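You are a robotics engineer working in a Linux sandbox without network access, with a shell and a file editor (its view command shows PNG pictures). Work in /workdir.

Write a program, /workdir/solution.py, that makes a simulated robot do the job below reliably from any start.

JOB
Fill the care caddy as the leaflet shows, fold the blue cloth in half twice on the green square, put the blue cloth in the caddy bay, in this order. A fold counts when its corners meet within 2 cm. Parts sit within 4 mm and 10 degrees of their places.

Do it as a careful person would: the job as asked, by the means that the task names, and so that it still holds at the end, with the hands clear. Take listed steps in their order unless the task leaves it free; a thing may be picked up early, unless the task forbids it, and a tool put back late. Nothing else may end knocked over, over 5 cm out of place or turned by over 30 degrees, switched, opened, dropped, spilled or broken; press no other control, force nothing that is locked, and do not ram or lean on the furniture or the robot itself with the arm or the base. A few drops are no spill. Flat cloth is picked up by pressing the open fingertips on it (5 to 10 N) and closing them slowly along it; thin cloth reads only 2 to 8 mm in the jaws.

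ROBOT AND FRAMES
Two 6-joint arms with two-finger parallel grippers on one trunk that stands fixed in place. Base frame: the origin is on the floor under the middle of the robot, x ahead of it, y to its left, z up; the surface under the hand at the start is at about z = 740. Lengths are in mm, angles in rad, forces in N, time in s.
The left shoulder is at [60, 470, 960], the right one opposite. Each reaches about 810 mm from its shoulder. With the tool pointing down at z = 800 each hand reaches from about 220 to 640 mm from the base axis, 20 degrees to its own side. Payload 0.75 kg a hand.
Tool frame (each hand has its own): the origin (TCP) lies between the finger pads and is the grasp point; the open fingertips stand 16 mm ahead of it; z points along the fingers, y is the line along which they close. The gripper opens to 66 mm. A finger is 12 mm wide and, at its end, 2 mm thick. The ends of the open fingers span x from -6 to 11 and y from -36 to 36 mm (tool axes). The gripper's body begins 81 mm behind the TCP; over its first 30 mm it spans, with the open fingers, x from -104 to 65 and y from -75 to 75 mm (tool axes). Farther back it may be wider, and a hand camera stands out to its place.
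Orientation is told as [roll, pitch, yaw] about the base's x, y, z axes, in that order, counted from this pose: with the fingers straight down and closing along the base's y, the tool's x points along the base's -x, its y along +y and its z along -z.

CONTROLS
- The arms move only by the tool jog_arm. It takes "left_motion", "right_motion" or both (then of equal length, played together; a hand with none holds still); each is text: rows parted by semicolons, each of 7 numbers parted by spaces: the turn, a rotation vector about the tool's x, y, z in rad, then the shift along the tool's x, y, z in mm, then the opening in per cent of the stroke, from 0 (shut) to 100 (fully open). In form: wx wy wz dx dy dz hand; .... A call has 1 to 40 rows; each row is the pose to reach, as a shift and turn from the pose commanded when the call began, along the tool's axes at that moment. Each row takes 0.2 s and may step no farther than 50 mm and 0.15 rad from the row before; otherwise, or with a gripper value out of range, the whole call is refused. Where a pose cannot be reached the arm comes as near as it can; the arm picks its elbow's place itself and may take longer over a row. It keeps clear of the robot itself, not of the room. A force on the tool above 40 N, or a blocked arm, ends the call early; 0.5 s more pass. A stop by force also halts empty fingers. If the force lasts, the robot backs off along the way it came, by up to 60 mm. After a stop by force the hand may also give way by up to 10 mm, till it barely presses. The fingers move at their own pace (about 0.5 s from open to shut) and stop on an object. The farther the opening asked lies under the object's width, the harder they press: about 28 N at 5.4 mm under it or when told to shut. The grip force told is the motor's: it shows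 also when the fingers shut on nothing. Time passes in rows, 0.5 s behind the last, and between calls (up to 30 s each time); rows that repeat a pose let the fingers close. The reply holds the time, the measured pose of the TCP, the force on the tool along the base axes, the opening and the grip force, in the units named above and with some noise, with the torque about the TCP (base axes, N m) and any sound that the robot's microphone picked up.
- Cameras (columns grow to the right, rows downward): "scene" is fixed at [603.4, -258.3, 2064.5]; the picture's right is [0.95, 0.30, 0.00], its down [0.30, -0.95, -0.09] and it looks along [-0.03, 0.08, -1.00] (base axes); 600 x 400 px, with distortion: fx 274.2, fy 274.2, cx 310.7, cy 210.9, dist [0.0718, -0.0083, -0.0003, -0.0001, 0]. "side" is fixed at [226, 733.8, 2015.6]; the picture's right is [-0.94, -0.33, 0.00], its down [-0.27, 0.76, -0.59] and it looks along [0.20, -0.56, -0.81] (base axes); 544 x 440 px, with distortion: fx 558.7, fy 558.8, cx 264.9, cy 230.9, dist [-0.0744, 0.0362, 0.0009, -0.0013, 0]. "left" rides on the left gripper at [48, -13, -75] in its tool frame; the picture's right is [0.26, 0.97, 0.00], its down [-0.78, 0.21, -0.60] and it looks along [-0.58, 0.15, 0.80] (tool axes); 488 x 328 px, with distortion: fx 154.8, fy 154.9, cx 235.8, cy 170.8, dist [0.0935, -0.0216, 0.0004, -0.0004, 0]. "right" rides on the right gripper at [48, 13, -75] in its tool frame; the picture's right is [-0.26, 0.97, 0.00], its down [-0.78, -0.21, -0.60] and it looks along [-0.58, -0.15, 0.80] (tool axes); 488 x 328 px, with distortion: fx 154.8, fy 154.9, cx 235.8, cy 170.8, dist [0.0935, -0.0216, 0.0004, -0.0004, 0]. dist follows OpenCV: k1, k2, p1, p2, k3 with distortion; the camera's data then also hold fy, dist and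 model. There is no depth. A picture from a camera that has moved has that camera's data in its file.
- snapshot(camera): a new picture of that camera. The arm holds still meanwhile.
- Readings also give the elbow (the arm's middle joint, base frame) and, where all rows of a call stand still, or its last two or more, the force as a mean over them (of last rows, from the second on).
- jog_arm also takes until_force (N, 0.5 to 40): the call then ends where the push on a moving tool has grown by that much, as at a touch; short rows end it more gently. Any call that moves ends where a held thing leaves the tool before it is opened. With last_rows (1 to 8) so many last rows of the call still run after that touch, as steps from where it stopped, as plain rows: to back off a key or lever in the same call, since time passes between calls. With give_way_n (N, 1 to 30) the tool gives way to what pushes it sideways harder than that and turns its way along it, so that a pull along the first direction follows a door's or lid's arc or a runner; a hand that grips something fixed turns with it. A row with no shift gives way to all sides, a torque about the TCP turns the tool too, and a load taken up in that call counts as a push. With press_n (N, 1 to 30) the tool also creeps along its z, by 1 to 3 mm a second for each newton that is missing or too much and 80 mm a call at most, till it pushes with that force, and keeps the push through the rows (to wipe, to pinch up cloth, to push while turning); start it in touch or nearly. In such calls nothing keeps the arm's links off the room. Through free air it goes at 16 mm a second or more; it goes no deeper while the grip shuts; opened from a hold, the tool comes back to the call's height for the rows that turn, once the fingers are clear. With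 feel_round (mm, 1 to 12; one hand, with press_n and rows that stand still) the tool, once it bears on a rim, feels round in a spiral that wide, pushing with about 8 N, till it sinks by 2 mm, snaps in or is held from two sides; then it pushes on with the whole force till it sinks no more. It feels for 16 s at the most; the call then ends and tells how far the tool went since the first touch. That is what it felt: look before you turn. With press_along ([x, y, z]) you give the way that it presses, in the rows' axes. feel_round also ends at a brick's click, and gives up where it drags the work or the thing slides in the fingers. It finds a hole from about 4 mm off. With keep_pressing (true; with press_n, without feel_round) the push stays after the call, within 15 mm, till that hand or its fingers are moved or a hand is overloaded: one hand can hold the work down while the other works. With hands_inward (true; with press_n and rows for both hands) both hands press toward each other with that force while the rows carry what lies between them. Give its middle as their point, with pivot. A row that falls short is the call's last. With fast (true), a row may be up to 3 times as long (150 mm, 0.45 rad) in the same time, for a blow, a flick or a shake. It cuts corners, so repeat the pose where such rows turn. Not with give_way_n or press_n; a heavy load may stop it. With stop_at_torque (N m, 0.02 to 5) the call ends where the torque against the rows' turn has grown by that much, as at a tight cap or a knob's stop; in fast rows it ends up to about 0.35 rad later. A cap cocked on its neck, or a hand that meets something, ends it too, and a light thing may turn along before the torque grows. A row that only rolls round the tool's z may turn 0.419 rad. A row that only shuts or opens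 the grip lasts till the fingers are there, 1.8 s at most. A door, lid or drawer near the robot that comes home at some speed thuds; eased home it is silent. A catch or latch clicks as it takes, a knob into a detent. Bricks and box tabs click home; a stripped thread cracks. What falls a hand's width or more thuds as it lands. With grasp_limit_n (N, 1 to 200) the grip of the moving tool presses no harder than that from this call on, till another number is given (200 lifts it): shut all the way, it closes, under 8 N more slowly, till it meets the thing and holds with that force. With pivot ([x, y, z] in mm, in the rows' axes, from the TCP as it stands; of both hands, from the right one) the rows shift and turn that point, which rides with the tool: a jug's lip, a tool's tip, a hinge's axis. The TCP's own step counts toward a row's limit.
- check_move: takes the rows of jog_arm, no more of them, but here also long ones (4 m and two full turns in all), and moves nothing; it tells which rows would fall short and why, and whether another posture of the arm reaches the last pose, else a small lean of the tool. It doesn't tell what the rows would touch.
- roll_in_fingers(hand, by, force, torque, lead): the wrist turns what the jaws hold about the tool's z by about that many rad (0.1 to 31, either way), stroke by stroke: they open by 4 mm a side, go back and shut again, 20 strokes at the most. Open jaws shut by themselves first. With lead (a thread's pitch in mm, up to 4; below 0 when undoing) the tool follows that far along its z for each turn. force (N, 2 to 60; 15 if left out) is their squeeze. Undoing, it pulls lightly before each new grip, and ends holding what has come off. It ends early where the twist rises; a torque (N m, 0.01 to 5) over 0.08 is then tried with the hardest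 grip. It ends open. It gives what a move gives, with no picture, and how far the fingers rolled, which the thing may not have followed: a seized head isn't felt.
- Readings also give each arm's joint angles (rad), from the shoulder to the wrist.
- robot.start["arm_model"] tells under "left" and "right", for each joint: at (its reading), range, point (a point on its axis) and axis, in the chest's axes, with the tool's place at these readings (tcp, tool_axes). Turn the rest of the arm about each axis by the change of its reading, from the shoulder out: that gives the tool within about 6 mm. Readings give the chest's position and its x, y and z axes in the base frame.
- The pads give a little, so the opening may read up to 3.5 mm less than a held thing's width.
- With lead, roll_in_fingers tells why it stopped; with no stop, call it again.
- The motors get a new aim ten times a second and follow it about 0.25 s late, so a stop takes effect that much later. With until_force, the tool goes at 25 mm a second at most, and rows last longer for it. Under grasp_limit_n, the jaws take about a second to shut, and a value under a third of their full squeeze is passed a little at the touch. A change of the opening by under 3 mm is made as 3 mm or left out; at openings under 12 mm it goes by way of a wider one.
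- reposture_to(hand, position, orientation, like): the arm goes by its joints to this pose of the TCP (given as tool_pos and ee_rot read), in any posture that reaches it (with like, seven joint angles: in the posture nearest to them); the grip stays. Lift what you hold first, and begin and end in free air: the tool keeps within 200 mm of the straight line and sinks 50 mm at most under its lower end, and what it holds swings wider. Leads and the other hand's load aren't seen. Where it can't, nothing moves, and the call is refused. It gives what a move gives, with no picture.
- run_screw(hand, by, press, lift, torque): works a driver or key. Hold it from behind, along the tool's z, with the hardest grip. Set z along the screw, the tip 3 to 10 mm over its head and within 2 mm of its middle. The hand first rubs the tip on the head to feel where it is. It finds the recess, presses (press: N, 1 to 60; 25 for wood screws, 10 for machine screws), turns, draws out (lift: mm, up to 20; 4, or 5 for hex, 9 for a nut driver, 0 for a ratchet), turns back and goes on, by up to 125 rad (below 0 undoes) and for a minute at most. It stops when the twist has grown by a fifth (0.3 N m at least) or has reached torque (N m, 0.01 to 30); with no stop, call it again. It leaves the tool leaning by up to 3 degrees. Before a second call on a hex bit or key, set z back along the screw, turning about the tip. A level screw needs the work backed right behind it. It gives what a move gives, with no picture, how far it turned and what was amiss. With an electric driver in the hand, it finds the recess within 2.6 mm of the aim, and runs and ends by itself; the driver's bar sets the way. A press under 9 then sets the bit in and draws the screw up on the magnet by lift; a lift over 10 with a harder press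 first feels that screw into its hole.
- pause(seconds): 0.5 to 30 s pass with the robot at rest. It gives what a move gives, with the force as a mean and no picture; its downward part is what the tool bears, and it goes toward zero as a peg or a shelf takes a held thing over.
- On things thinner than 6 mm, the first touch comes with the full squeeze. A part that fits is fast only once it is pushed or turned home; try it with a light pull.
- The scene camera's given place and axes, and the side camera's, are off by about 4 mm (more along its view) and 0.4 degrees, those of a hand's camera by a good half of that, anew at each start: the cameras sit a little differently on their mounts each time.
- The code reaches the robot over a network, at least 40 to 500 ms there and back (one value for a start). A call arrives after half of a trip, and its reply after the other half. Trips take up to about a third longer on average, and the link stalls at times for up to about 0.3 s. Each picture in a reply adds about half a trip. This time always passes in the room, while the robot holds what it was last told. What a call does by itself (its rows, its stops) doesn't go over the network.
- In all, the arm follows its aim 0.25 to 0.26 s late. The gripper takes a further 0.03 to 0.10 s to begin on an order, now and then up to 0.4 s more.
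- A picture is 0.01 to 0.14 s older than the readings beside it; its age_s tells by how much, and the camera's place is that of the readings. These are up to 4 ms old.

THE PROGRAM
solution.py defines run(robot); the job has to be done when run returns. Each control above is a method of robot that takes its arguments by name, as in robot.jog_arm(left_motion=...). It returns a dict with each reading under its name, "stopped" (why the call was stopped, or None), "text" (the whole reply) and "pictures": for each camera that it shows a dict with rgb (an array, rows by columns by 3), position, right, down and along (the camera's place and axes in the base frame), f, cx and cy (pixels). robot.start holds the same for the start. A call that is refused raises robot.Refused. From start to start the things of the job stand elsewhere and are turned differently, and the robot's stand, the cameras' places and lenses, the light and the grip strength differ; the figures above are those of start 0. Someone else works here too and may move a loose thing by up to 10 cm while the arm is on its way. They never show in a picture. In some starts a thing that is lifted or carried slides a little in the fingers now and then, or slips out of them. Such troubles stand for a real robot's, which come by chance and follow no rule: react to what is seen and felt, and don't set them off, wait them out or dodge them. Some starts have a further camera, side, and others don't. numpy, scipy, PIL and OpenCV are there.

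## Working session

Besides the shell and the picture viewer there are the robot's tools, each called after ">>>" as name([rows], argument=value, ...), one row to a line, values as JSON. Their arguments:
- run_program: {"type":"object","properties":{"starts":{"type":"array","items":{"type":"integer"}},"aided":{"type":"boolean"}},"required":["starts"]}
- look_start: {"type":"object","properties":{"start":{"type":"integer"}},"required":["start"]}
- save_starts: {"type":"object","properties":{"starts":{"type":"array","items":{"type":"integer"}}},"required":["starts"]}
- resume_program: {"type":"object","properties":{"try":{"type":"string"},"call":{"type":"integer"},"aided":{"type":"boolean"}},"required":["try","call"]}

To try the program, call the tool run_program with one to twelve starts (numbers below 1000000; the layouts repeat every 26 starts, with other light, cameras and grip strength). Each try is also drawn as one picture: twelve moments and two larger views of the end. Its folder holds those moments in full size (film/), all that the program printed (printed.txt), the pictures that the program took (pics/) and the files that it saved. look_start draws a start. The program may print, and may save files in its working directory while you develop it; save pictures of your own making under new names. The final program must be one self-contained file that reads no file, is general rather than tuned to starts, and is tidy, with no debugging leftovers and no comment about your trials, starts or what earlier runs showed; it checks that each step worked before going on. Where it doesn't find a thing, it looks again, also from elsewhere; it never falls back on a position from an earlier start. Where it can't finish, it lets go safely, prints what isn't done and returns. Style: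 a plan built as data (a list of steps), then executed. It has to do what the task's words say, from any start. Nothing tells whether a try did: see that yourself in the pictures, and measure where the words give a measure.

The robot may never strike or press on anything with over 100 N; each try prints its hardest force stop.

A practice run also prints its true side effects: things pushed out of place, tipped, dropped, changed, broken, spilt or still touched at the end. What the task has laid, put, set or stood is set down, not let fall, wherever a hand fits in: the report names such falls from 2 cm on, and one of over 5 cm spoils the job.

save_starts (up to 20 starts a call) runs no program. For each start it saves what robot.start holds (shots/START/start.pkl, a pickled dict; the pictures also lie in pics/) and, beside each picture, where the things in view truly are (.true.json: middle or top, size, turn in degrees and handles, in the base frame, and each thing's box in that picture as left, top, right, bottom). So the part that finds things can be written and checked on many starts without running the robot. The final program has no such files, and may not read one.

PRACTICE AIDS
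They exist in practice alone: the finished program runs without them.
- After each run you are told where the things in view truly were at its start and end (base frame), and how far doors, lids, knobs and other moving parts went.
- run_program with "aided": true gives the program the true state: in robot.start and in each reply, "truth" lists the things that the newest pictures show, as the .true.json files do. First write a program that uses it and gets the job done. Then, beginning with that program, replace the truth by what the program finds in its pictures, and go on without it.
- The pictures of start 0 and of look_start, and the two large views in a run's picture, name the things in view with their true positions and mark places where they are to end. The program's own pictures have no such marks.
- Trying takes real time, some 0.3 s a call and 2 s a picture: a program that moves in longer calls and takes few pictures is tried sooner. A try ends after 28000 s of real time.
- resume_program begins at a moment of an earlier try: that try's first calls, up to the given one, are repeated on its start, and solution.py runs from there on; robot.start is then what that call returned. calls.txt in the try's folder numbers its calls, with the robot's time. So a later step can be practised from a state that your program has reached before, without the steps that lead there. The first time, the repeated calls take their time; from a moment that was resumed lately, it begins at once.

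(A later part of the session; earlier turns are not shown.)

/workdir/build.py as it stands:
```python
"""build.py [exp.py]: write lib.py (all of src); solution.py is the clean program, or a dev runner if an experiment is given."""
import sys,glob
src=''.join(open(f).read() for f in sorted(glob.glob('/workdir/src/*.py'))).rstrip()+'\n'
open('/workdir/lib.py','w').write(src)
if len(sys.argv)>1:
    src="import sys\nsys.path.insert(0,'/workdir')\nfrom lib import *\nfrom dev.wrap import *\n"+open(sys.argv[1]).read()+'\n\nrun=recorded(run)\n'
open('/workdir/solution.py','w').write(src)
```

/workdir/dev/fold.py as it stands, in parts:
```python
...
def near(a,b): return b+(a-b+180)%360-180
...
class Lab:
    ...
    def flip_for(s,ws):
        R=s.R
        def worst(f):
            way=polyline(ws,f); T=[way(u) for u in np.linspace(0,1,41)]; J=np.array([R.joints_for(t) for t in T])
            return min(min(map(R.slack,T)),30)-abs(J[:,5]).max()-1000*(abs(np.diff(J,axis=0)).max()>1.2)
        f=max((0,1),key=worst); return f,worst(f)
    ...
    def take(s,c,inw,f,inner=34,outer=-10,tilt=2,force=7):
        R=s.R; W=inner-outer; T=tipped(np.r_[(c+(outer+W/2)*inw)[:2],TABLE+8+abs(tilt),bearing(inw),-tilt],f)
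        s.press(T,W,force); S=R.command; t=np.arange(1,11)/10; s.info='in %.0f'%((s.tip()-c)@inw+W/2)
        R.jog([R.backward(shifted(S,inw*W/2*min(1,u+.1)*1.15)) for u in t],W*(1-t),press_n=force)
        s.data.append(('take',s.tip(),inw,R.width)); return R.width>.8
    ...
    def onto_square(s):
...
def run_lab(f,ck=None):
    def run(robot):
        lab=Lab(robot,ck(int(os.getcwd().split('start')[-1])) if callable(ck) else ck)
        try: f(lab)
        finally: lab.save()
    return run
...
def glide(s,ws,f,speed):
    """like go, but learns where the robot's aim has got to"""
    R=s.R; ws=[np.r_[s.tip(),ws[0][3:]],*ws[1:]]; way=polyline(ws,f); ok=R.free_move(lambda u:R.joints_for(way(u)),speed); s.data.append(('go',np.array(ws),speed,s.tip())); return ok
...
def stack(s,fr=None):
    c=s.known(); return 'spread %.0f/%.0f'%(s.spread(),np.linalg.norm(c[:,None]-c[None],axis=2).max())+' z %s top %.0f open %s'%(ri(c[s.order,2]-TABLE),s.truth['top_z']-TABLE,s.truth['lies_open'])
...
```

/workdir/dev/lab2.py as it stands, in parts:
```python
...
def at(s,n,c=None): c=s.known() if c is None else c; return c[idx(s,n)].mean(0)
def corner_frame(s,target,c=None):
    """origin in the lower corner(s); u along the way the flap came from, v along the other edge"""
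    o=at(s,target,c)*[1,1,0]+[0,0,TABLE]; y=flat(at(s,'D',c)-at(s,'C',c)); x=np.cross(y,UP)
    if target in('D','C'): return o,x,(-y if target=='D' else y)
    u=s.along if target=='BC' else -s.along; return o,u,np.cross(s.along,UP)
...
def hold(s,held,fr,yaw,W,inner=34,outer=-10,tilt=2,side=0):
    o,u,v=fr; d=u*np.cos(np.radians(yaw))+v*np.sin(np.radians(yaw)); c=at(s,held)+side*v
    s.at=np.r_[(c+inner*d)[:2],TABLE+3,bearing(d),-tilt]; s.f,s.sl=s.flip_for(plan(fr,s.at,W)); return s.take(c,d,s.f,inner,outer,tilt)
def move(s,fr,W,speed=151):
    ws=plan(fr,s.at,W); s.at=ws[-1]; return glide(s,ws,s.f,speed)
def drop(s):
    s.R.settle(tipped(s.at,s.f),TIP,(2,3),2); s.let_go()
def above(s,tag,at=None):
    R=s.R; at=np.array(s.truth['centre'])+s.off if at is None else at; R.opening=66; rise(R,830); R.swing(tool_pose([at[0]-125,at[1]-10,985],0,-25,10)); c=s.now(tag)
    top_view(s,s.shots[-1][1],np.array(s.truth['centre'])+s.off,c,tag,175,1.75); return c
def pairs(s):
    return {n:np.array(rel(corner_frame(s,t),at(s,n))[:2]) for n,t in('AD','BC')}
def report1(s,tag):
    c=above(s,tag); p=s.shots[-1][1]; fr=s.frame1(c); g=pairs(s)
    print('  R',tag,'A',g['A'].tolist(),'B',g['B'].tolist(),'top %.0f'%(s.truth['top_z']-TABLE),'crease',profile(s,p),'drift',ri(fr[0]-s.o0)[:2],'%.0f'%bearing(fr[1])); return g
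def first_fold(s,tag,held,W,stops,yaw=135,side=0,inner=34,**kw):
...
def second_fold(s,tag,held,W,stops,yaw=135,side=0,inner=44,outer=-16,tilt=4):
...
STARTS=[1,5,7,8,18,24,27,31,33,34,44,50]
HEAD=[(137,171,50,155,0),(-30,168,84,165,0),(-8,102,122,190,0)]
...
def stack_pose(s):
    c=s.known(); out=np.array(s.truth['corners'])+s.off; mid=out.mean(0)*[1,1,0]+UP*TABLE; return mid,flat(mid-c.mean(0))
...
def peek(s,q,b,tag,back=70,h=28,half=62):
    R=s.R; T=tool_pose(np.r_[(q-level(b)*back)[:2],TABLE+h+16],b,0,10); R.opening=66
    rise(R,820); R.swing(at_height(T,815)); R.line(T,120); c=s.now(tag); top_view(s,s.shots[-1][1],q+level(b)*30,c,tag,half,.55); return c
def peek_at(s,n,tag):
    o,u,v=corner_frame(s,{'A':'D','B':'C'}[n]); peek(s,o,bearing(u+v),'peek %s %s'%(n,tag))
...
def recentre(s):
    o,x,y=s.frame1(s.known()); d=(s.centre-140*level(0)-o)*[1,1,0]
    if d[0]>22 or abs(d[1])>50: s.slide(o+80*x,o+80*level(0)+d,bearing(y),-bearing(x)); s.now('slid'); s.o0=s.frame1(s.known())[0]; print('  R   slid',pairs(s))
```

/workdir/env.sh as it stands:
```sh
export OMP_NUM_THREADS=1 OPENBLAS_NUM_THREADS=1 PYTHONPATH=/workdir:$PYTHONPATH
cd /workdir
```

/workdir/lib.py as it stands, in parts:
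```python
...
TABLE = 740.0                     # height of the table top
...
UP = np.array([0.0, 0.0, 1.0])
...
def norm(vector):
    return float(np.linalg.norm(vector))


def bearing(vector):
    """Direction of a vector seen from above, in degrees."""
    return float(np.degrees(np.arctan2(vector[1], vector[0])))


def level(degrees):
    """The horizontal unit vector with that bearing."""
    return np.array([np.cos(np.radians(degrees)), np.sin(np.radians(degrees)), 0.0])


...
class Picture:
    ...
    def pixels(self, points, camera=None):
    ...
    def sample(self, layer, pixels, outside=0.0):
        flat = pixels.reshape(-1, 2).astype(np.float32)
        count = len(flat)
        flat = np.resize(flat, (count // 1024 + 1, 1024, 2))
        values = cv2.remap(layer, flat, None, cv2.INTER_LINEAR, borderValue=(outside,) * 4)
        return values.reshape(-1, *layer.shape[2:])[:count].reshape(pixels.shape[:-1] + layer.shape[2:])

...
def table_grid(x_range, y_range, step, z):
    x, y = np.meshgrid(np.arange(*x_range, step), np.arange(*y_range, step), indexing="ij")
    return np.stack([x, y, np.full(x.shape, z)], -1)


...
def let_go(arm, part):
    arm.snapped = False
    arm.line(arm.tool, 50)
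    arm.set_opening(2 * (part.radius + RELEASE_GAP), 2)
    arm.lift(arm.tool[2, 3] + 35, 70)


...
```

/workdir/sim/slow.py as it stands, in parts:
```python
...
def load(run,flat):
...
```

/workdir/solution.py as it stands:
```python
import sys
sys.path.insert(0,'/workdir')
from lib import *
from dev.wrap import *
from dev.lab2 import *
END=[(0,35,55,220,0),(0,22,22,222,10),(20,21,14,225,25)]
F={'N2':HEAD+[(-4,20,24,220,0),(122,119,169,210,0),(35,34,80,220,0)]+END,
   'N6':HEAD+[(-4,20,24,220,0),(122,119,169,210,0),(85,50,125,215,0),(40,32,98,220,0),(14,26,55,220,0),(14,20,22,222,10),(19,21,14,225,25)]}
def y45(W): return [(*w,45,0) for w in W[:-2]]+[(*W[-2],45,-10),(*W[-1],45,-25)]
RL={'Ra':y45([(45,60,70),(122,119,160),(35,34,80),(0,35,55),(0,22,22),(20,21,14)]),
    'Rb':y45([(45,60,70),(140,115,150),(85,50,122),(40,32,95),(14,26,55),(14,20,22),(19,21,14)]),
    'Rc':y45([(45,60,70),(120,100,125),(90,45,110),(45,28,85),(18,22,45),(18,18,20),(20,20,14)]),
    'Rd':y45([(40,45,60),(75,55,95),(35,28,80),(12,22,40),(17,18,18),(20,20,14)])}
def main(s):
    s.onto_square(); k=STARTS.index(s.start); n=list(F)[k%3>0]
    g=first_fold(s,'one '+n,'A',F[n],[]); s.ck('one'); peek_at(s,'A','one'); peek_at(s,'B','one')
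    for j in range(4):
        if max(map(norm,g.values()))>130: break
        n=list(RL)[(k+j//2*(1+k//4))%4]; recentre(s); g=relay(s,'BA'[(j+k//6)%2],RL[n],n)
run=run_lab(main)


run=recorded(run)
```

```bash
cd /workdir; cat src/60_handling.py src/65_filling.py; cat dev/wrap.py dev/filllib.py exp/fill1.py; cat dev/view.py
```

```text
# ---------------------------------------------------------------- choosing how to hold a part

TILTS = [sign * tilt for tilt in (0, 10, 20, 30, 40, 50, 57, 65, 75, 90, 105, 120) for sign in (1, -1)][1:]
PICK_GAPS, RELEASE_GAP = (6.5, 14.0), 4.5         # between each opened finger and a part
EASY = 75.0                       # the cost up to which no better way is looked for


def hand_points(opening):
    return np.vstack([HAND_POINTS, finger_points(opening)])


def held_at(part, frame):
    """The point of the tool that goes on the part's axis: near the fingertips for what is low."""
    return np.array([2.5, 0, 12.0 if part.middle(frame)[2] < TABLE + 21 else 0.0])


def holds(arm, part, frame, point, blocks, tilts=TILTS, gaps=(RELEASE_GAP,)):
    """For each tilt against its axis, the best way to hold the part at this pose: cost, tool pose and opening."""
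    best, hands = {}, {opening: hand_points(opening) for opening in np.minimum(2 * (part.radius + np.array(gaps)), STROKE)}
    blocks = [block for block in blocks if block.distance(frame[:3, 3]) < 300]
    down = bearing(frame[:3, :3].T @ -UP)
    for tilt in tilts:
        for heading in range(0, 360, 12) if frame[2, 2] > 0.8 else [down + 180 * (tilt < 0)]:
            tool = frame @ tool_pose(UP * part.grip, heading, tilt) @ pose(-point)
            if tool[2, 2] > -0.2 or arm.slack(tool) < 0 or arm.slack(shifted(tool, 90 * UP)) < -6:
                continue
            body = apply(tool, HAND_POINTS)
            if body[:, 2].min() < TABLE + 10 or clearance(body, part.blocks(frame)) < 3:
                continue
            joints = np.abs(arm.joints_for(tool))
            strain = np.degrees(np.arccos(min(-tool[2, 2], 1))) / 3 + 100 / (arm.slack(tool) + 8) + 3 * joints[3] + 2 * joints[5]
            for opening, points in hands.items():
                points = apply(tool, points)
                room = clearance(points, blocks)
                if room > 4 and points[:, 2].min() > TABLE - 1:
                    way = strain + 100 / room + 60 / (opening - 2 * part.radius + 3), tool, opening
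                    best[tilt] = min(best.get(tilt, way), way, key=lambda option: option[0])
    return best


@dataclass
class Move:
    """A way for one arm to take a part to a pose."""
    cost: float
    arm: Arm
    part: Part
    goal: np.ndarray
    pick: np.ndarray
    place: np.ndarray
    opening: float


def cheapest(moves):
    return min(filter(None, moves), key=lambda move: move.cost, default=None)


def joined(arm, part, goal, picks, places):
    return cheapest(Move(cost + places[tilt][0], arm, part, goal, pick, places[tilt][1], opening)
                    for tilt, (cost, pick, opening) in picks.items() if tilt in places)


def moves_to(arms, part, goals, blocks):
    """The best move of the part to each of these poses that one of the arms can take it to."""
    point = held_at(part, part.pose)
    picks = {arm: holds(arm, part, part.pose, point, blocks, gaps=PICK_GAPS) for arm in arms}
    for goal in goals if any(picks.values()) else ():
        move = cheapest(joined(arm, part, goal, picks[arm], holds(arm, part, goal, point, blocks, list(picks[arm])))
                        for arm in arms if picks[arm])
        if move:
            yield move


def resting_poses(bench, part, blocks, near_y):
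    """Poses of the part on the free table before the caddy, those with most room and near that y first."""
    spots = apply(bench.caddy, table_grid((-210, -134), (-420, 141), 15, TABLE - DECK).reshape(-1, 3))
    room = np.min([block.distance(spots + 30 * UP) for block in blocks], 0)
    chosen = []
    for k in np.argsort(0.3 * np.abs(spots[:, 1] - near_y) + 0.1 * spots[:, 0] - np.minimum(room, 90)):
        if room[k] > part.radius + 18 and len(chosen) < 8 and all(norm(spots[k] - spot) > 40 for spot in chosen):
            chosen.append(spots[k])
            lying = [] if part.upright else [lying_pose(part, heading) for heading in range(0, 360, 45)]
            for frame in [np.eye(4)] + lying:
                frame = shifted(frame, spots[k] - apply(frame, UP * part.height / 2) * [1, 1, 0])
                if clearance(apply(frame, np.linspace(0, part.height, 6)[:, None] * UP), blocks) > part.radius + 10:
                    yield frame


def way_home(bench, part, blocks):
    """The move that takes the part home, or to where the left arm can take it home from."""
    left, goal, places = bench.left, bench.goal(part), {}
    best = next(moves_to([left], part, [goal], blocks), None)
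    if best and best.cost < EASY:
        return best
    for count, move in enumerate(moves_to(bench.arms, part, resting_poses(bench, part, blocks, 10), blocks)):
        point = held_at(part, move.goal)
        if point[2] not in places:
            places[point[2]] = holds(left, part, goal, point, blocks)
        picks = holds(left, part, move.goal, point, blocks, list(places[point[2]]), gaps=PICK_GAPS)
        onward = joined(left, part, goal, picks, places[point[2]])
        if onward:
            move.cost = 25 + (move.cost + onward.cost) / 2
            best = cheapest([best, move])
        if best and best.cost < EASY + count / 2:
            break
    return best


def move_aside(bench, part, keep_off):
    """A move of the part to a free place outside these blocks."""
    blocks = bench.blocks(part)
    for near_y in (bench.caddy[1, 3] + 90, part.pose[1, 3]):
        move = next(moves_to(bench.arms, part, resting_poses(bench, part, blocks + keep_off, near_y), blocks), None)
        if move:
            return move
    return None


def next_move(bench, part):
    """The next move on the part's way home; that may be to set aside a part that is in the hand's way."""
    others = sorted((other for other in bench.loose() if other is not part and other.pose is not None),
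                    key=lambda other: norm(other.middle() - part.middle()))
    for count in range(min(len(others), 3) + 1):
        for hindrances in itertools.combinations(others, count):
            move = way_home(bench, part, bench.blocks(part, *hindrances))
            if move and not hindrances:
                return move
            for other in hindrances if move else ():
                aside = move_aside(bench, other, [Block(pose(part.middle(frame)), (85, 200), round=True)
                                                  for frame in (part.pose, move.goal)])
                if aside:
                    return aside
    raise Trouble(f"there is no way to take hold of the {part.name}")


# ---------------------------------------------------------------- moving parts

def travel(arm, tool, blocks, load=np.zeros((0, 3)), speed=200):
    """Go to a pose: straight up, across at the least height that is clear of the blocks, and straight down."""
    points, start = np.vstack([hand_points(max(arm.opening, arm.width)), load]), arm.tool
    for height in np.arange(max(start[2, 3], tool[2, 3]), TRAVEL + 160, 12):
        way = arm.arc(at_height(start, height), at_height(tool, height))
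        swept = np.array([apply(arm.true_pose(way(s)), points) for s in np.linspace(0, 1, 25)])
        if swept[..., 2].min() > TABLE + 25 and clearance(swept, blocks) > 14:
            break
    else:
        height = max(start[2, 3], tool[2, 3], TRAVEL + 40)
    arrived = height < start[2, 3] + 2 or arm.lift(height, 0.6 * speed)
    arrived = arrived and arm.swing(at_height(tool, height), speed)
    if not (arrived and (height < tool[2, 3] + 2 or arm.lift(tool[2, 3], 0.6 * speed))):
        raise Trouble(f"the {arm.name} arm was stopped: {arm.reply['stopped'] or 'out of reach'}")


def refit(part, frame, picture, spread, axes=np.eye(3)):
    """The part's pose near this one in a close picture, and how well the picture agrees with it."""
    frame, _ = fit(part.edges, frame, [picture], spread, (8, 5, 3, 2, 1.5), axes)
    score = agreement(part, frame, [picture])
    print("   refit %s %.2f" % (part.name, score))
    return frame, score


def pick(bench, move):
    """Take the part as planned, after a look from above and one between the fingers; returns its pose in the tool."""
    arm, part, tool = move.arm, move.part, move.pick
    bench.use(arm)
    top = TABLE + (part.height if part.upright else 2 * part.radius)
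    rise_by = max(top + 30 - apply(tool, FINGERTIP * UP)[2], 60)
    eye = (apply(tool, arm.mount[:3, 3]) - part.middle()) * [1, 1, 0]
    back = unit(eye) * max(-0.5 * rise_by * unit(eye) @ tool[:3, 2], 55 - norm(eye), 0) * (top > TABLE + 60)
    arm.opening = move.opening
    travel(arm, shifted(tool, rise_by * UP + back), bench.blocks())
    for spread in (7.0, 2.5):
        picture = arm.look()
        seen, score = refit(part, part.pose, picture, resting_spread(part.pose, spread))
        if score < 0.4 or norm(part.middle(seen) - part.middle()) > 2 * spread:
            raise Trouble(f"the {part.name} is not where it was")
        if not part.upright and right_way_round(part, seen, [picture]) < -0.4:
            raise Trouble(f"the {part.name} lies the other way round")
        tool, part.pose = carried(tool, part.pose, seen, part.grip * UP), seen
        if spread > 5:
            if norm(back) > 8:
                arm.swing(shifted(tool, rise_by * UP), 100)
            arm.line(shifted(tool, 10 * UP), 80)
    arm.settle(tool, FINGERTIP * UP, (2.0, 2.0), tries=3)
    arm.lower(shifted(tool, UP), FINGERTIP * UP, (1.0, 2.0), step=5)
    held = inverse(arm.tool) @ part.pose
    print("   before closing", (arm.tool - tool)[:3, 3])
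    arm.set_opening(0)
    print("   width", arm.width)
    if not holding(arm, part):
        arm.set_opening(move.opening)
        raise Trouble(f"the fingers did not close on the {part.name}")
    axis = held[:3, 2] * [1, 0, 1]
    return carried(held, held, pose(part.middle(held) * [1, 0, 1] - part.grip * unit(axis),
                                    np.c_[np.zeros((3, 2)), unit(axis)]))


def holding(arm, part):
    return arm.opening == 0 and 2 * part.radius - 6 < arm.width < 2 * part.radius + 3


def in_hand(part, held, picture):
    """The held part's pose in the tool as the picture shows it, even if it has slid or turned between the fingers."""
    axes, expected = picture.tool[:3, :3], picture.tool @ held
    seen, score = refit(part, expected, picture, (1.5, 0.3, 0.7, 0.5, 3, 0.5), axes)
    for slide in (0, 5, 10) if score < 0.55 else ():
        other, better = refit(part, shifted(expected, -slide * UP), picture, (4, 0.3, 5, 0.5, 12, 0.5), axes)
        if better > score + 0.12:
            seen, score = other, better - 0.11
    print("   in hand", (inverse(picture.tool) @ seen - held)[:3, 3], np.degrees(turn_vector(inverse(picture.tool) @ seen @ inverse(held))))
    return inverse(picture.tool) @ seen if score > 0.3 else held


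def carry(bench, arm, part, held, tool):
    """Take the held part through the air to this pose of the tool."""
    load = apply(held, np.vstack([part.radius * circle(8) + height * UP for height in np.linspace(0, part.height, 5)]))
    travel(arm, tool, bench.blocks(part), load, 160)
    arm.settle(tool, held[:3, 3], (2.5, 2.0), tries=2)
    if not holding(arm, part):
        raise Trouble(f"the {part.name} slipped out of the fingers")


def let_go(arm, part):
    arm.snapped = False
    arm.line(arm.tool, 50)
    arm.set_opening(2 * (part.radius + RELEASE_GAP), 2)
    arm.lift(arm.tool[2, 3] + 35, 70)


def set_down(bench, arm, part, held, tool, goal):
    """Set the held part down on the table, holding it much as at that pose of the tool."""
    carry(bench, arm, part, held, shifted(carried(tool, tool @ held, goal), 16 * UP))
    held = in_hand(part, held, arm.look())
    arm.lower(shifted(carried(tool, tool @ held, goal), -12 * UP), held[:3, 3], (3.0, 2.0))
    let_go(arm, part)
    part.pose, score = refit(part, goal, arm.look(), resting_spread(goal, 5))
    DEBUG(bench, arm, part, None, goal)
    if score < 0.4:
        raise Trouble(f"the {part.name} is not where it was set down")


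def insert(bench, move, held):
    """Lower the held part into its pocket, or press it on until it snaps; try anew where it meets the rim."""
    arm, part, pushed = move.arm, move.part, move.part.name in SEATS
    depth = bench.parts[SEATS[part.name][0]].height - SEATS[part.name][1] if pushed else DECK - FLOOR
    carry(bench, arm, part, held, shifted(carried(move.place, move.place @ held, move.goal), (depth + 14) * UP))
    for attempt in range(7):
        picture = arm.look()
        held = in_hand(part, held, picture)
        goal = bench.sight_caddy(picture) @ inverse(bench.caddy) @ bench.goal(part)
        tool, foot, allowed = carried(move.place, move.place @ held, goal), held[:3, 3], (0.6, 2.0)

        def short():
            return (arm.tool @ held - goal)[2, 3]

        arm.lower(shifted(tool, (depth + 5) * UP), foot, allowed)
        print("   settled", arm.settle(tool, foot, allowed, tries=4), (arm.tool @ held - goal)[:3, 3])
        arm.lower(shifted(tool, -12 * UP), foot, allowed)
        print("   lowered", (arm.tool @ held - goal)[:3, 3], arm.force)
        if attempt >= 4 and short() > 0.65 * depth:
            arm.set_opening(0, 2, press_n=5, feel_round=4, press_along=list(-arm.tool[2, :3].round(4)))
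            print("FELT", (arm.tool @ held - goal)[:3, 3], arm.force)
        if pushed and (short() < 0.65 * depth or attempt >= 2):
            arm.lower(shifted(tool, -12 * UP), foot, allowed, push=17 + 2 * attempt)
            print("   pushed", (arm.tool @ held - goal)[:3, 3], arm.force)
        if not holding(arm, part):
            raise Trouble(f"the {part.name} slipped out of the fingers")
        if arm.snapped or (short() < depth / 2 and (not pushed or attempt >= 3)):
            break
        print("RETRY", part.name, (arm.tool @ held - goal)[:3, 3])
        DEBUG(bench, arm, part, held, goal)
        arm.lift(tool[2, 3] + depth + 16, 60)
    else:
        raise Trouble(f"the {part.name} does not go into its place")
    let_go(arm, part)
    part.pose, part.home = bench.goal(part), True
    seen, score = refit(part, part.pose, arm.look(), (2, 2, 2, 2, 2, 0))
    print("   seen", (seen - goal)[:3, 3], np.degrees(np.arccos(min(seen[2, 2], 1))))
    DEBUG(bench, arm, part, None, goal)


def make_move(bench, move):
    """Carry out a move; if it fails with the part still in hand, put that back where it was."""
    arm, part = move.arm, move.part
    held = pick(bench, move)
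    origin, tool = part.pose, arm.tool
    try:
        if norm(move.goal - bench.goal(part)) < 1:
            insert(bench, move, held)
        else:
            set_down(bench, arm, part, held, move.place, move.goal)
    except Trouble:
        if holding(arm, part):
            set_down(bench, arm, part, held, tool, origin)
        raise


def fill(bench, name):
    """Bring one part to its place in the caddy."""
    part = bench.parts[name]
    for _ in range(9):
        try:
            if part.pose is None:
                bench.survey(part)
                REPORT(bench)
            if part.pose is None:
                raise Trouble(f"the {name} is not to be seen")
            move = next_move(bench, part)
            print("  move", move.part.name, move.arm.name, "cost %.0f" % move.cost, move.goal[:3, 3], "tilt %.0f" % np.degrees(np.arccos(min(1, -move.place[2, 2]))))
            make_move(bench, move)
            if part.home:
                return
        except Trouble as trouble:
            print(f"looking again, since {trouble}")
            part.pose = None
    raise Trouble(f"the {name} could not be brought to its place")


def DEBUG(*args):
    pass


def REPORT(*args):
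    pass


import pickle, time, sys, traceback, glob, os
import numpy as np
np.set_printoptions(linewidth=200,suppress=True,precision=1)
class Rec:
    def __init__(s,robot): s._r=robot; s.start=robot.start; s.Refused=robot.Refused; s.log=[]; s.base=0; s.truth={t['name']:t for t in robot.start.get('truth',[])}
    def __reduce__(s): return (dict,())
    def __getattr__(s,n):
        if n.startswith('_'): raise AttributeError(n)
        def call(**kw):
            r=getattr(s._r,n)(**kw); s.log.append((n,kw,r))
            for t in r.get('truth',[]) or []: s.truth[t['name']]=t
            extra=[l for l in r['text'].split('\n') if not l.startswith(('left_','right_','chest','clock','left joints','right joints','taken','stops so far'))]
            if extra or r['stopped']: print('   [%d]'%(s.base+len(s.log)),r['stopped'],extra)
            return r
        return call
    def checkpoint(s,state,name=''):
        import lib
        n=s.base+len(s.log); print(f'== checkpoint {n} {name}')
        pickle.dump((n,state,s.truth,s.log[-1][2].get('clock')),open(f'ck_{n:04d}.pkl','wb'))
    def restore(s,path):
        s.base,state,s.truth,_=pickle.load(open(path,'rb')); return state
class Tee:
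    """Everything goes to full.txt; only lines that are not indented (or all, with VERBOSE) go to the console."""
    def __init__(s,out): s.out=out; s.f=open('full.txt','w'); s.buf=''
    def write(s,t):
        s.f.write(t); s.f.flush(); s.buf+=t
        while '\n' in s.buf:
            l,s.buf=s.buf.split('\n',1)
            if VERBOSE[0] or not l.startswith((' ','==')) or l.startswith('  File'): s.out.write(l+'\n')
    def flush(s): s.out.flush()
VERBOSE=[False]
def recorded(f):
    def g(robot):
        r=Rec(robot); t=time.time(); out=sys.stdout; sys.stdout=Tee(out)
        try: f(r)
        except Exception: traceback.print_exc(file=sys.stdout)
        finally: pickle.dump((r.start,r.log),open('log.pkl','wb')); print(' calls %d wall %.0f cpu %.0f'%(len(r.log),time.time()-t,time.process_time())); sys.stdout=out
    return g
from dev.view import *
import lib,pickle
NAMES={'tub':'grease tub','lid':'grease tub lid','bottle':'oil bottle','cap':'oil bottle cap','red':'red nozzle brush','yellow':'yellow nozzle brush','purple':'purple nozzle brush'}
def true_rel(robot,part):
    t=robot.truth.get(NAMES[part.name]); c=robot.truth['care caddy']
    if not t: return 'no truth'
    h=HOLES[SEATS.get(part.name,(part.name,))[0]]
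    return 'TRUE %s foot %s tilt %s'%(np.array(t['centre'][:2])-c['centre'][:2]-h[:2],t['foot_top_z'],t['tilt'])
def debug(bench,arm,part,held,goal):
    p=arm.look(); print('     ',true_rel(bench.robot,part)); F=p.tool@held if held is not None else part.pose
    im=bgr(p); e=part.edges(apply(inverse(F),p.eye)).moved(F); c=caddy_edges(apply(inverse(bench.caddy),p.eye)).moved(bench.caddy)
    for pts,col in((e.points,(0,0,255)),(c.points,(0,255,255))):
        for u,v in p.pixels(pts): cv2.circle(im,(int(round(u)),int(round(v))),0,col,-1)
    shots.append(label(im[:260,70:400].copy(),part.name)); grid(shots,5,'shots.png')
shots=[]
lib.DEBUG=debug
def bench_for(robot,ck=None):
    if ck:
        b=robot.restore(ck); b.robot=b.left.robot=b.right.robot=robot; return b
    b=Bench(robot); b.calibrate(); robot.checkpoint(b,'calibrated'); return b
def errors(b):
    out=[]
    for n,p in b.parts.items():
        t=b.robot.truth.get(NAMES[n])
        out.append(n[:3]+(' ?' if p.pose is None else ' %.1f'%norm(apply(p.pose,UP*p.height/2)-from_truth(b,b.robot.truth,t['centre'])) if t else ' ghost'))
    return ' '.join(out)
lib.REPORT=lambda b: print('  survey',errors(b))
def final(b):
    """true offsets of all parts from their places"""
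    T=b.robot.truth; c=T['care caddy']; out=[]; yaw=np.radians(c['yaw']+90) if 'yaw' in c else 0
    for n in b.parts:
        t=T.get(NAMES[n]); h=HOLES[SEATS.get(n,(n,))[0]]
        out.append('%s %.0f/%.0f/%d'%(n[:3],norm(np.array(t['centre'][:2])-c['centre'][:2]-turn([0,0,yaw])[:2,:2]@h[:2]),t['foot_top_z'][0]-FLOOR-SEATS.get(n,(0,0))[1],t['tilt']) if t else n+' ?')
    return ' '.join(out)
from dev.filllib import *
def run(robot):
    b=bench_for(robot)
    for n,p in b.parts.items():
        if n=='cap' and p.pose is None: print('SKIP cap'); continue
        fill(b,n); robot.checkpoint(b,n)
    b.view(b.left,apply(b.caddy,[0,80,0])); print(final(b))
from lib import *
def bgr(p,gain=200,gam=.8): return (p.rgb[...,::-1].clip(0,9)**gam*gain).clip(0,255).astype(np.uint8).copy()
def grid(ims,cols,out='/workdir/v/a.png',sc=1):
    ims=[cv2.resize(i,None,fx=sc,fy=sc,interpolation=cv2.INTER_AREA if sc<1 else cv2.INTER_CUBIC) for i in ims]
    H=max(i.shape[0] for i in ims);W=max(i.shape[1] for i in ims)
    ims=[cv2.copyMakeBorder(i,0,H-i.shape[0]+2,0,W-i.shape[1]+2,0) for i in ims]
    while len(ims)%cols: ims.append(ims[0]*0)
    cv2.imwrite(out,np.vstack([np.hstack(ims[i:i+cols]) for i in range(0,len(ims),cols)]))
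def label(im,t,at=(3,12)): cv2.putText(im,str(t),at,0,.42,(0,0,0),3); cv2.putText(im,str(t),at,0,.42,(0,255,255),1); return im
def top(p,xr,yr,res=1.5,z=TABLE,gain=200):
    """view from above: x up, y to the left"""
    x,y=np.meshgrid(np.arange(xr[1],xr[0],-res),np.arange(yr[1],yr[0],-res),indexing='ij')
    uv=p.pixels(np.stack([x,y,x*0+z],-1)); im=p.sample(p.rgb,uv)*(0.3+0.7*p.shows(uv))[...,None]
    return (im[...,::-1].clip(0,9)**.8*gain).clip(0,255).astype(np.uint8).copy()
def top_px(P,xr,yr,res=1.5): return (int(round((yr[1]-P[1])/res)),int(round((xr[1]-P[0])/res)))
def overlay(p,part,F,half=40,sc=3,edges=True):
    u,v=p.pixels(apply(F,UP*min(part.height,60)/2)).round(); im=cv2.resize(cv2.getRectSubPix(bgr(p),(2*half+1,2*half+1),(float(u),float(v))),None,fx=sc,fy=sc,interpolation=cv2.INTER_CUBIC)
    if edges:
        e=part.edges(apply(inverse(F),p.eye)).moved(F); h=p.find_edges(e,1.5); at=p.pixels(e.points); ok=h.found&(abs(np.sum((at-h.pixels)*h.across,1))<1)
        for q,o in zip((at-[u,v]+half+.5)*sc-.5,ok): cv2.circle(im,tuple(q.round().astype(int).tolist()),1,(255,0,0) if o else (0,0,255),-1)
    return im
def from_truth(cal,truth,p): return apply(cal.caddy@inverse(flat_pose(*truth['care caddy']['centre'][:2],0,DECK)),p)
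```

```bash
cd /workdir; cat >> dev/lab2.py <<'EOF'
END=[(0,35,55,220,0),(0,22,22,222,10),(20,21,14,225,25)]
N2=HEAD+[(-4,20,24,220,0),(122,119,169,210,0),(35,34,80,220,0)]+END
W2=[[210,60,90,145],[130,110,100,165],[50,100,80,195],[35,50,60,215],[22,22,22,225,15]]
def mend(s,n,tag,lean=25):
    target={'A':'D','B':'C'}[n]; fr=corner_frame(s,target); g=pairs(s); e=g[n]; t=e+24; end=(21,21,14,45,-lean); other=g['B' if n=='A' else 'A']
    if e[0]>16: k,W='lift',[(t[0]-8,t[1],45,45,0),(8,30,60,45,0),(4,18,22,45,-10),end]
    elif e[1]>8 or e[0]>6: k,W='pull',[((t[0]+21)/2,(t[1]+12)/2,24,45,0),(21-6*(e[0]>6),10,16,45,-10),end]
    elif e[0]<min(other[0]-14,-22): k,W='big',[(50,30,62,45,0),(30,22,36,45,-10),end]
    else: k,W='push',[(25,24,20,45,-10),(48,24,20,45,-15),end]
    if not hold(s,n,fr,45,W,tilt=2 if min(e)<-15 else .7): s.let_go(40); print('  R   empty'); return report1(s,tag+n)
    w=s.R.width; move(s,fr,W,110); drop(s); peek_at(s,n,tag); return report1(s,'%s%s %s w%.1f'%(tag,n,k,w))
def tidy2(s,g,tries=3,limit=13):
    for k in range(tries):
        n=max(g,key=lambda n:norm(g[n])*(1.3 if n=='B' else 1)*(norm(g[n])>limit))
        if not limit<norm(g[n])<100: break
        g=mend(s,n,'fix')
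    return g
def folded_corner(s):
    p=s.shots[-1][1]; mid,inw=stack_pose(s); G=table_grid((mid[0]-130,mid[0]+130),(mid[1]-130,mid[1]+130),1.5,TABLE+7)
    rgb=p.sample(p.rgb,p.pixels(G)); b=ndimage.binary_opening((rgb[...,2]-rgb[...,1])/(rgb.sum(-1)+.02)>.03,iterations=2); P=G[b]; t=(P-mid)@inw
    q=P[t>t.max()-10].mean(0); return q+inw*(t.max()-(q-mid)@inw),inw
def corner_drag(s,tag,inner,outer,tilt,lean=30,lift=45,shift=(120,200,0)):
    q,inw=folded_corner(s); mid,_=stack_pose(s); a=bearing(inw); before=stack(s); R=s.R
    g=(q-inner*inw)*[1,1,0]+UP*TABLE; G=g+shift; b=near(45,a)
    ws=[np.r_[g+3*UP,a+180,-tilt],np.r_[g+inw*25+UP*lift,a+180,0],np.r_[(g+G)/2+[-50,0,lift],b+180,lean/2],np.r_[G-70*level(b)+UP*(lift+4),b+180,lean],np.r_[G-20*level(b)+UP*(lift-8),b+180,lean],np.r_[G+UP*16,b+180,lean]]
    f,sl=s.flip_for(ws); ok=s.take(q,-inw,f,inner,outer,tilt); w=R.width; c=s.now('gripped'); print('  R   corner at %.0f, w %.1f slack %.0f'%((q-mid)@inw,w,sl),stack(s))
    glide(s,ws,f,90); s.now('dragged'); print('  R   w',R.width,stack(s)); s.let_go(50); above(s,tag); mid,inw=stack_pose(s)
    print('  R',tag,before,'->',stack(s),'mid',rel((G,level(b),level(b+90)),mid)[:2],'yaw %.0f'%(bearing(inw)-b))
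EOF
cat > exp/b5.py <<'EOF'
from dev.lab2 import *
def main(s):
    k=STARTS.index(s.start); s.onto_square()
    g=first_fold(s,'one','A',N2,[]); s.ck('one'); peek_at(s,'A','one'); peek_at(s,'B','one'); g=tidy2(s,g); s.ck('tidy')
    if max(map(norm,g.values()))>35: return
    recentre(s); second_fold(s,'two','AD',W2,[]); s.ck('two')
    mid,inw=stack_pose(s); peek(s,at(s,'BC'),bearing(inw),'peek two'); above(s,'before')
    corner_drag(s,'drag P%d'%(k%3),*[(44,-16,5),(32,-14,6),(50,-14,7)][k%3],shift=(20,100,0)); s.ck('drag')
run=run_lab(main)
EOF
. ./env.sh; python build.py exp/b5.py; python -c "import solution"; python - <<'EOF'
import pickle
s,l=pickle.load(open('/workdir/runs/094_start1/log.pkl','rb'))
for t in l[-1][2].get('truth') or [x for r in l[::-1] for x in r[2].get('truth',[])][:12]:
    if 'cloth' in t['name'] or 'caddy' in t['name']: print(t)
EOF
```

```text
{'name': 'blue cloth', 'centre': [456.0, 99.0, 752.0], 'corners': [[391.0, 164.0, 752.0], [393.0, 36.0, 759.0], [538.0, 54.0, 761.0], [510.0, 159.0, 774.0]], 'top_z': 775.0, 'own_corners': [[393.0, 36.0, 759.0], [405.0, 29.0, 745.0], [411.0, 31.0, 747.0], [414.0, 32.0, 761.0]], 'lies_open': 0.25}
{'name': 'caddy bay', 'top': [463.0, 99.0, 744.0], 'size': [180.0, 180.0], 'yaw': 90.0}
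{'name': 'care caddy', 'centre': [462.0, 154.0, 750.0], 'size': [300.0, 190.0, 20.0], 'yaw': -90.0, 'tilt': 0, 'foot_top_z': [740.0, 760.0]}
```

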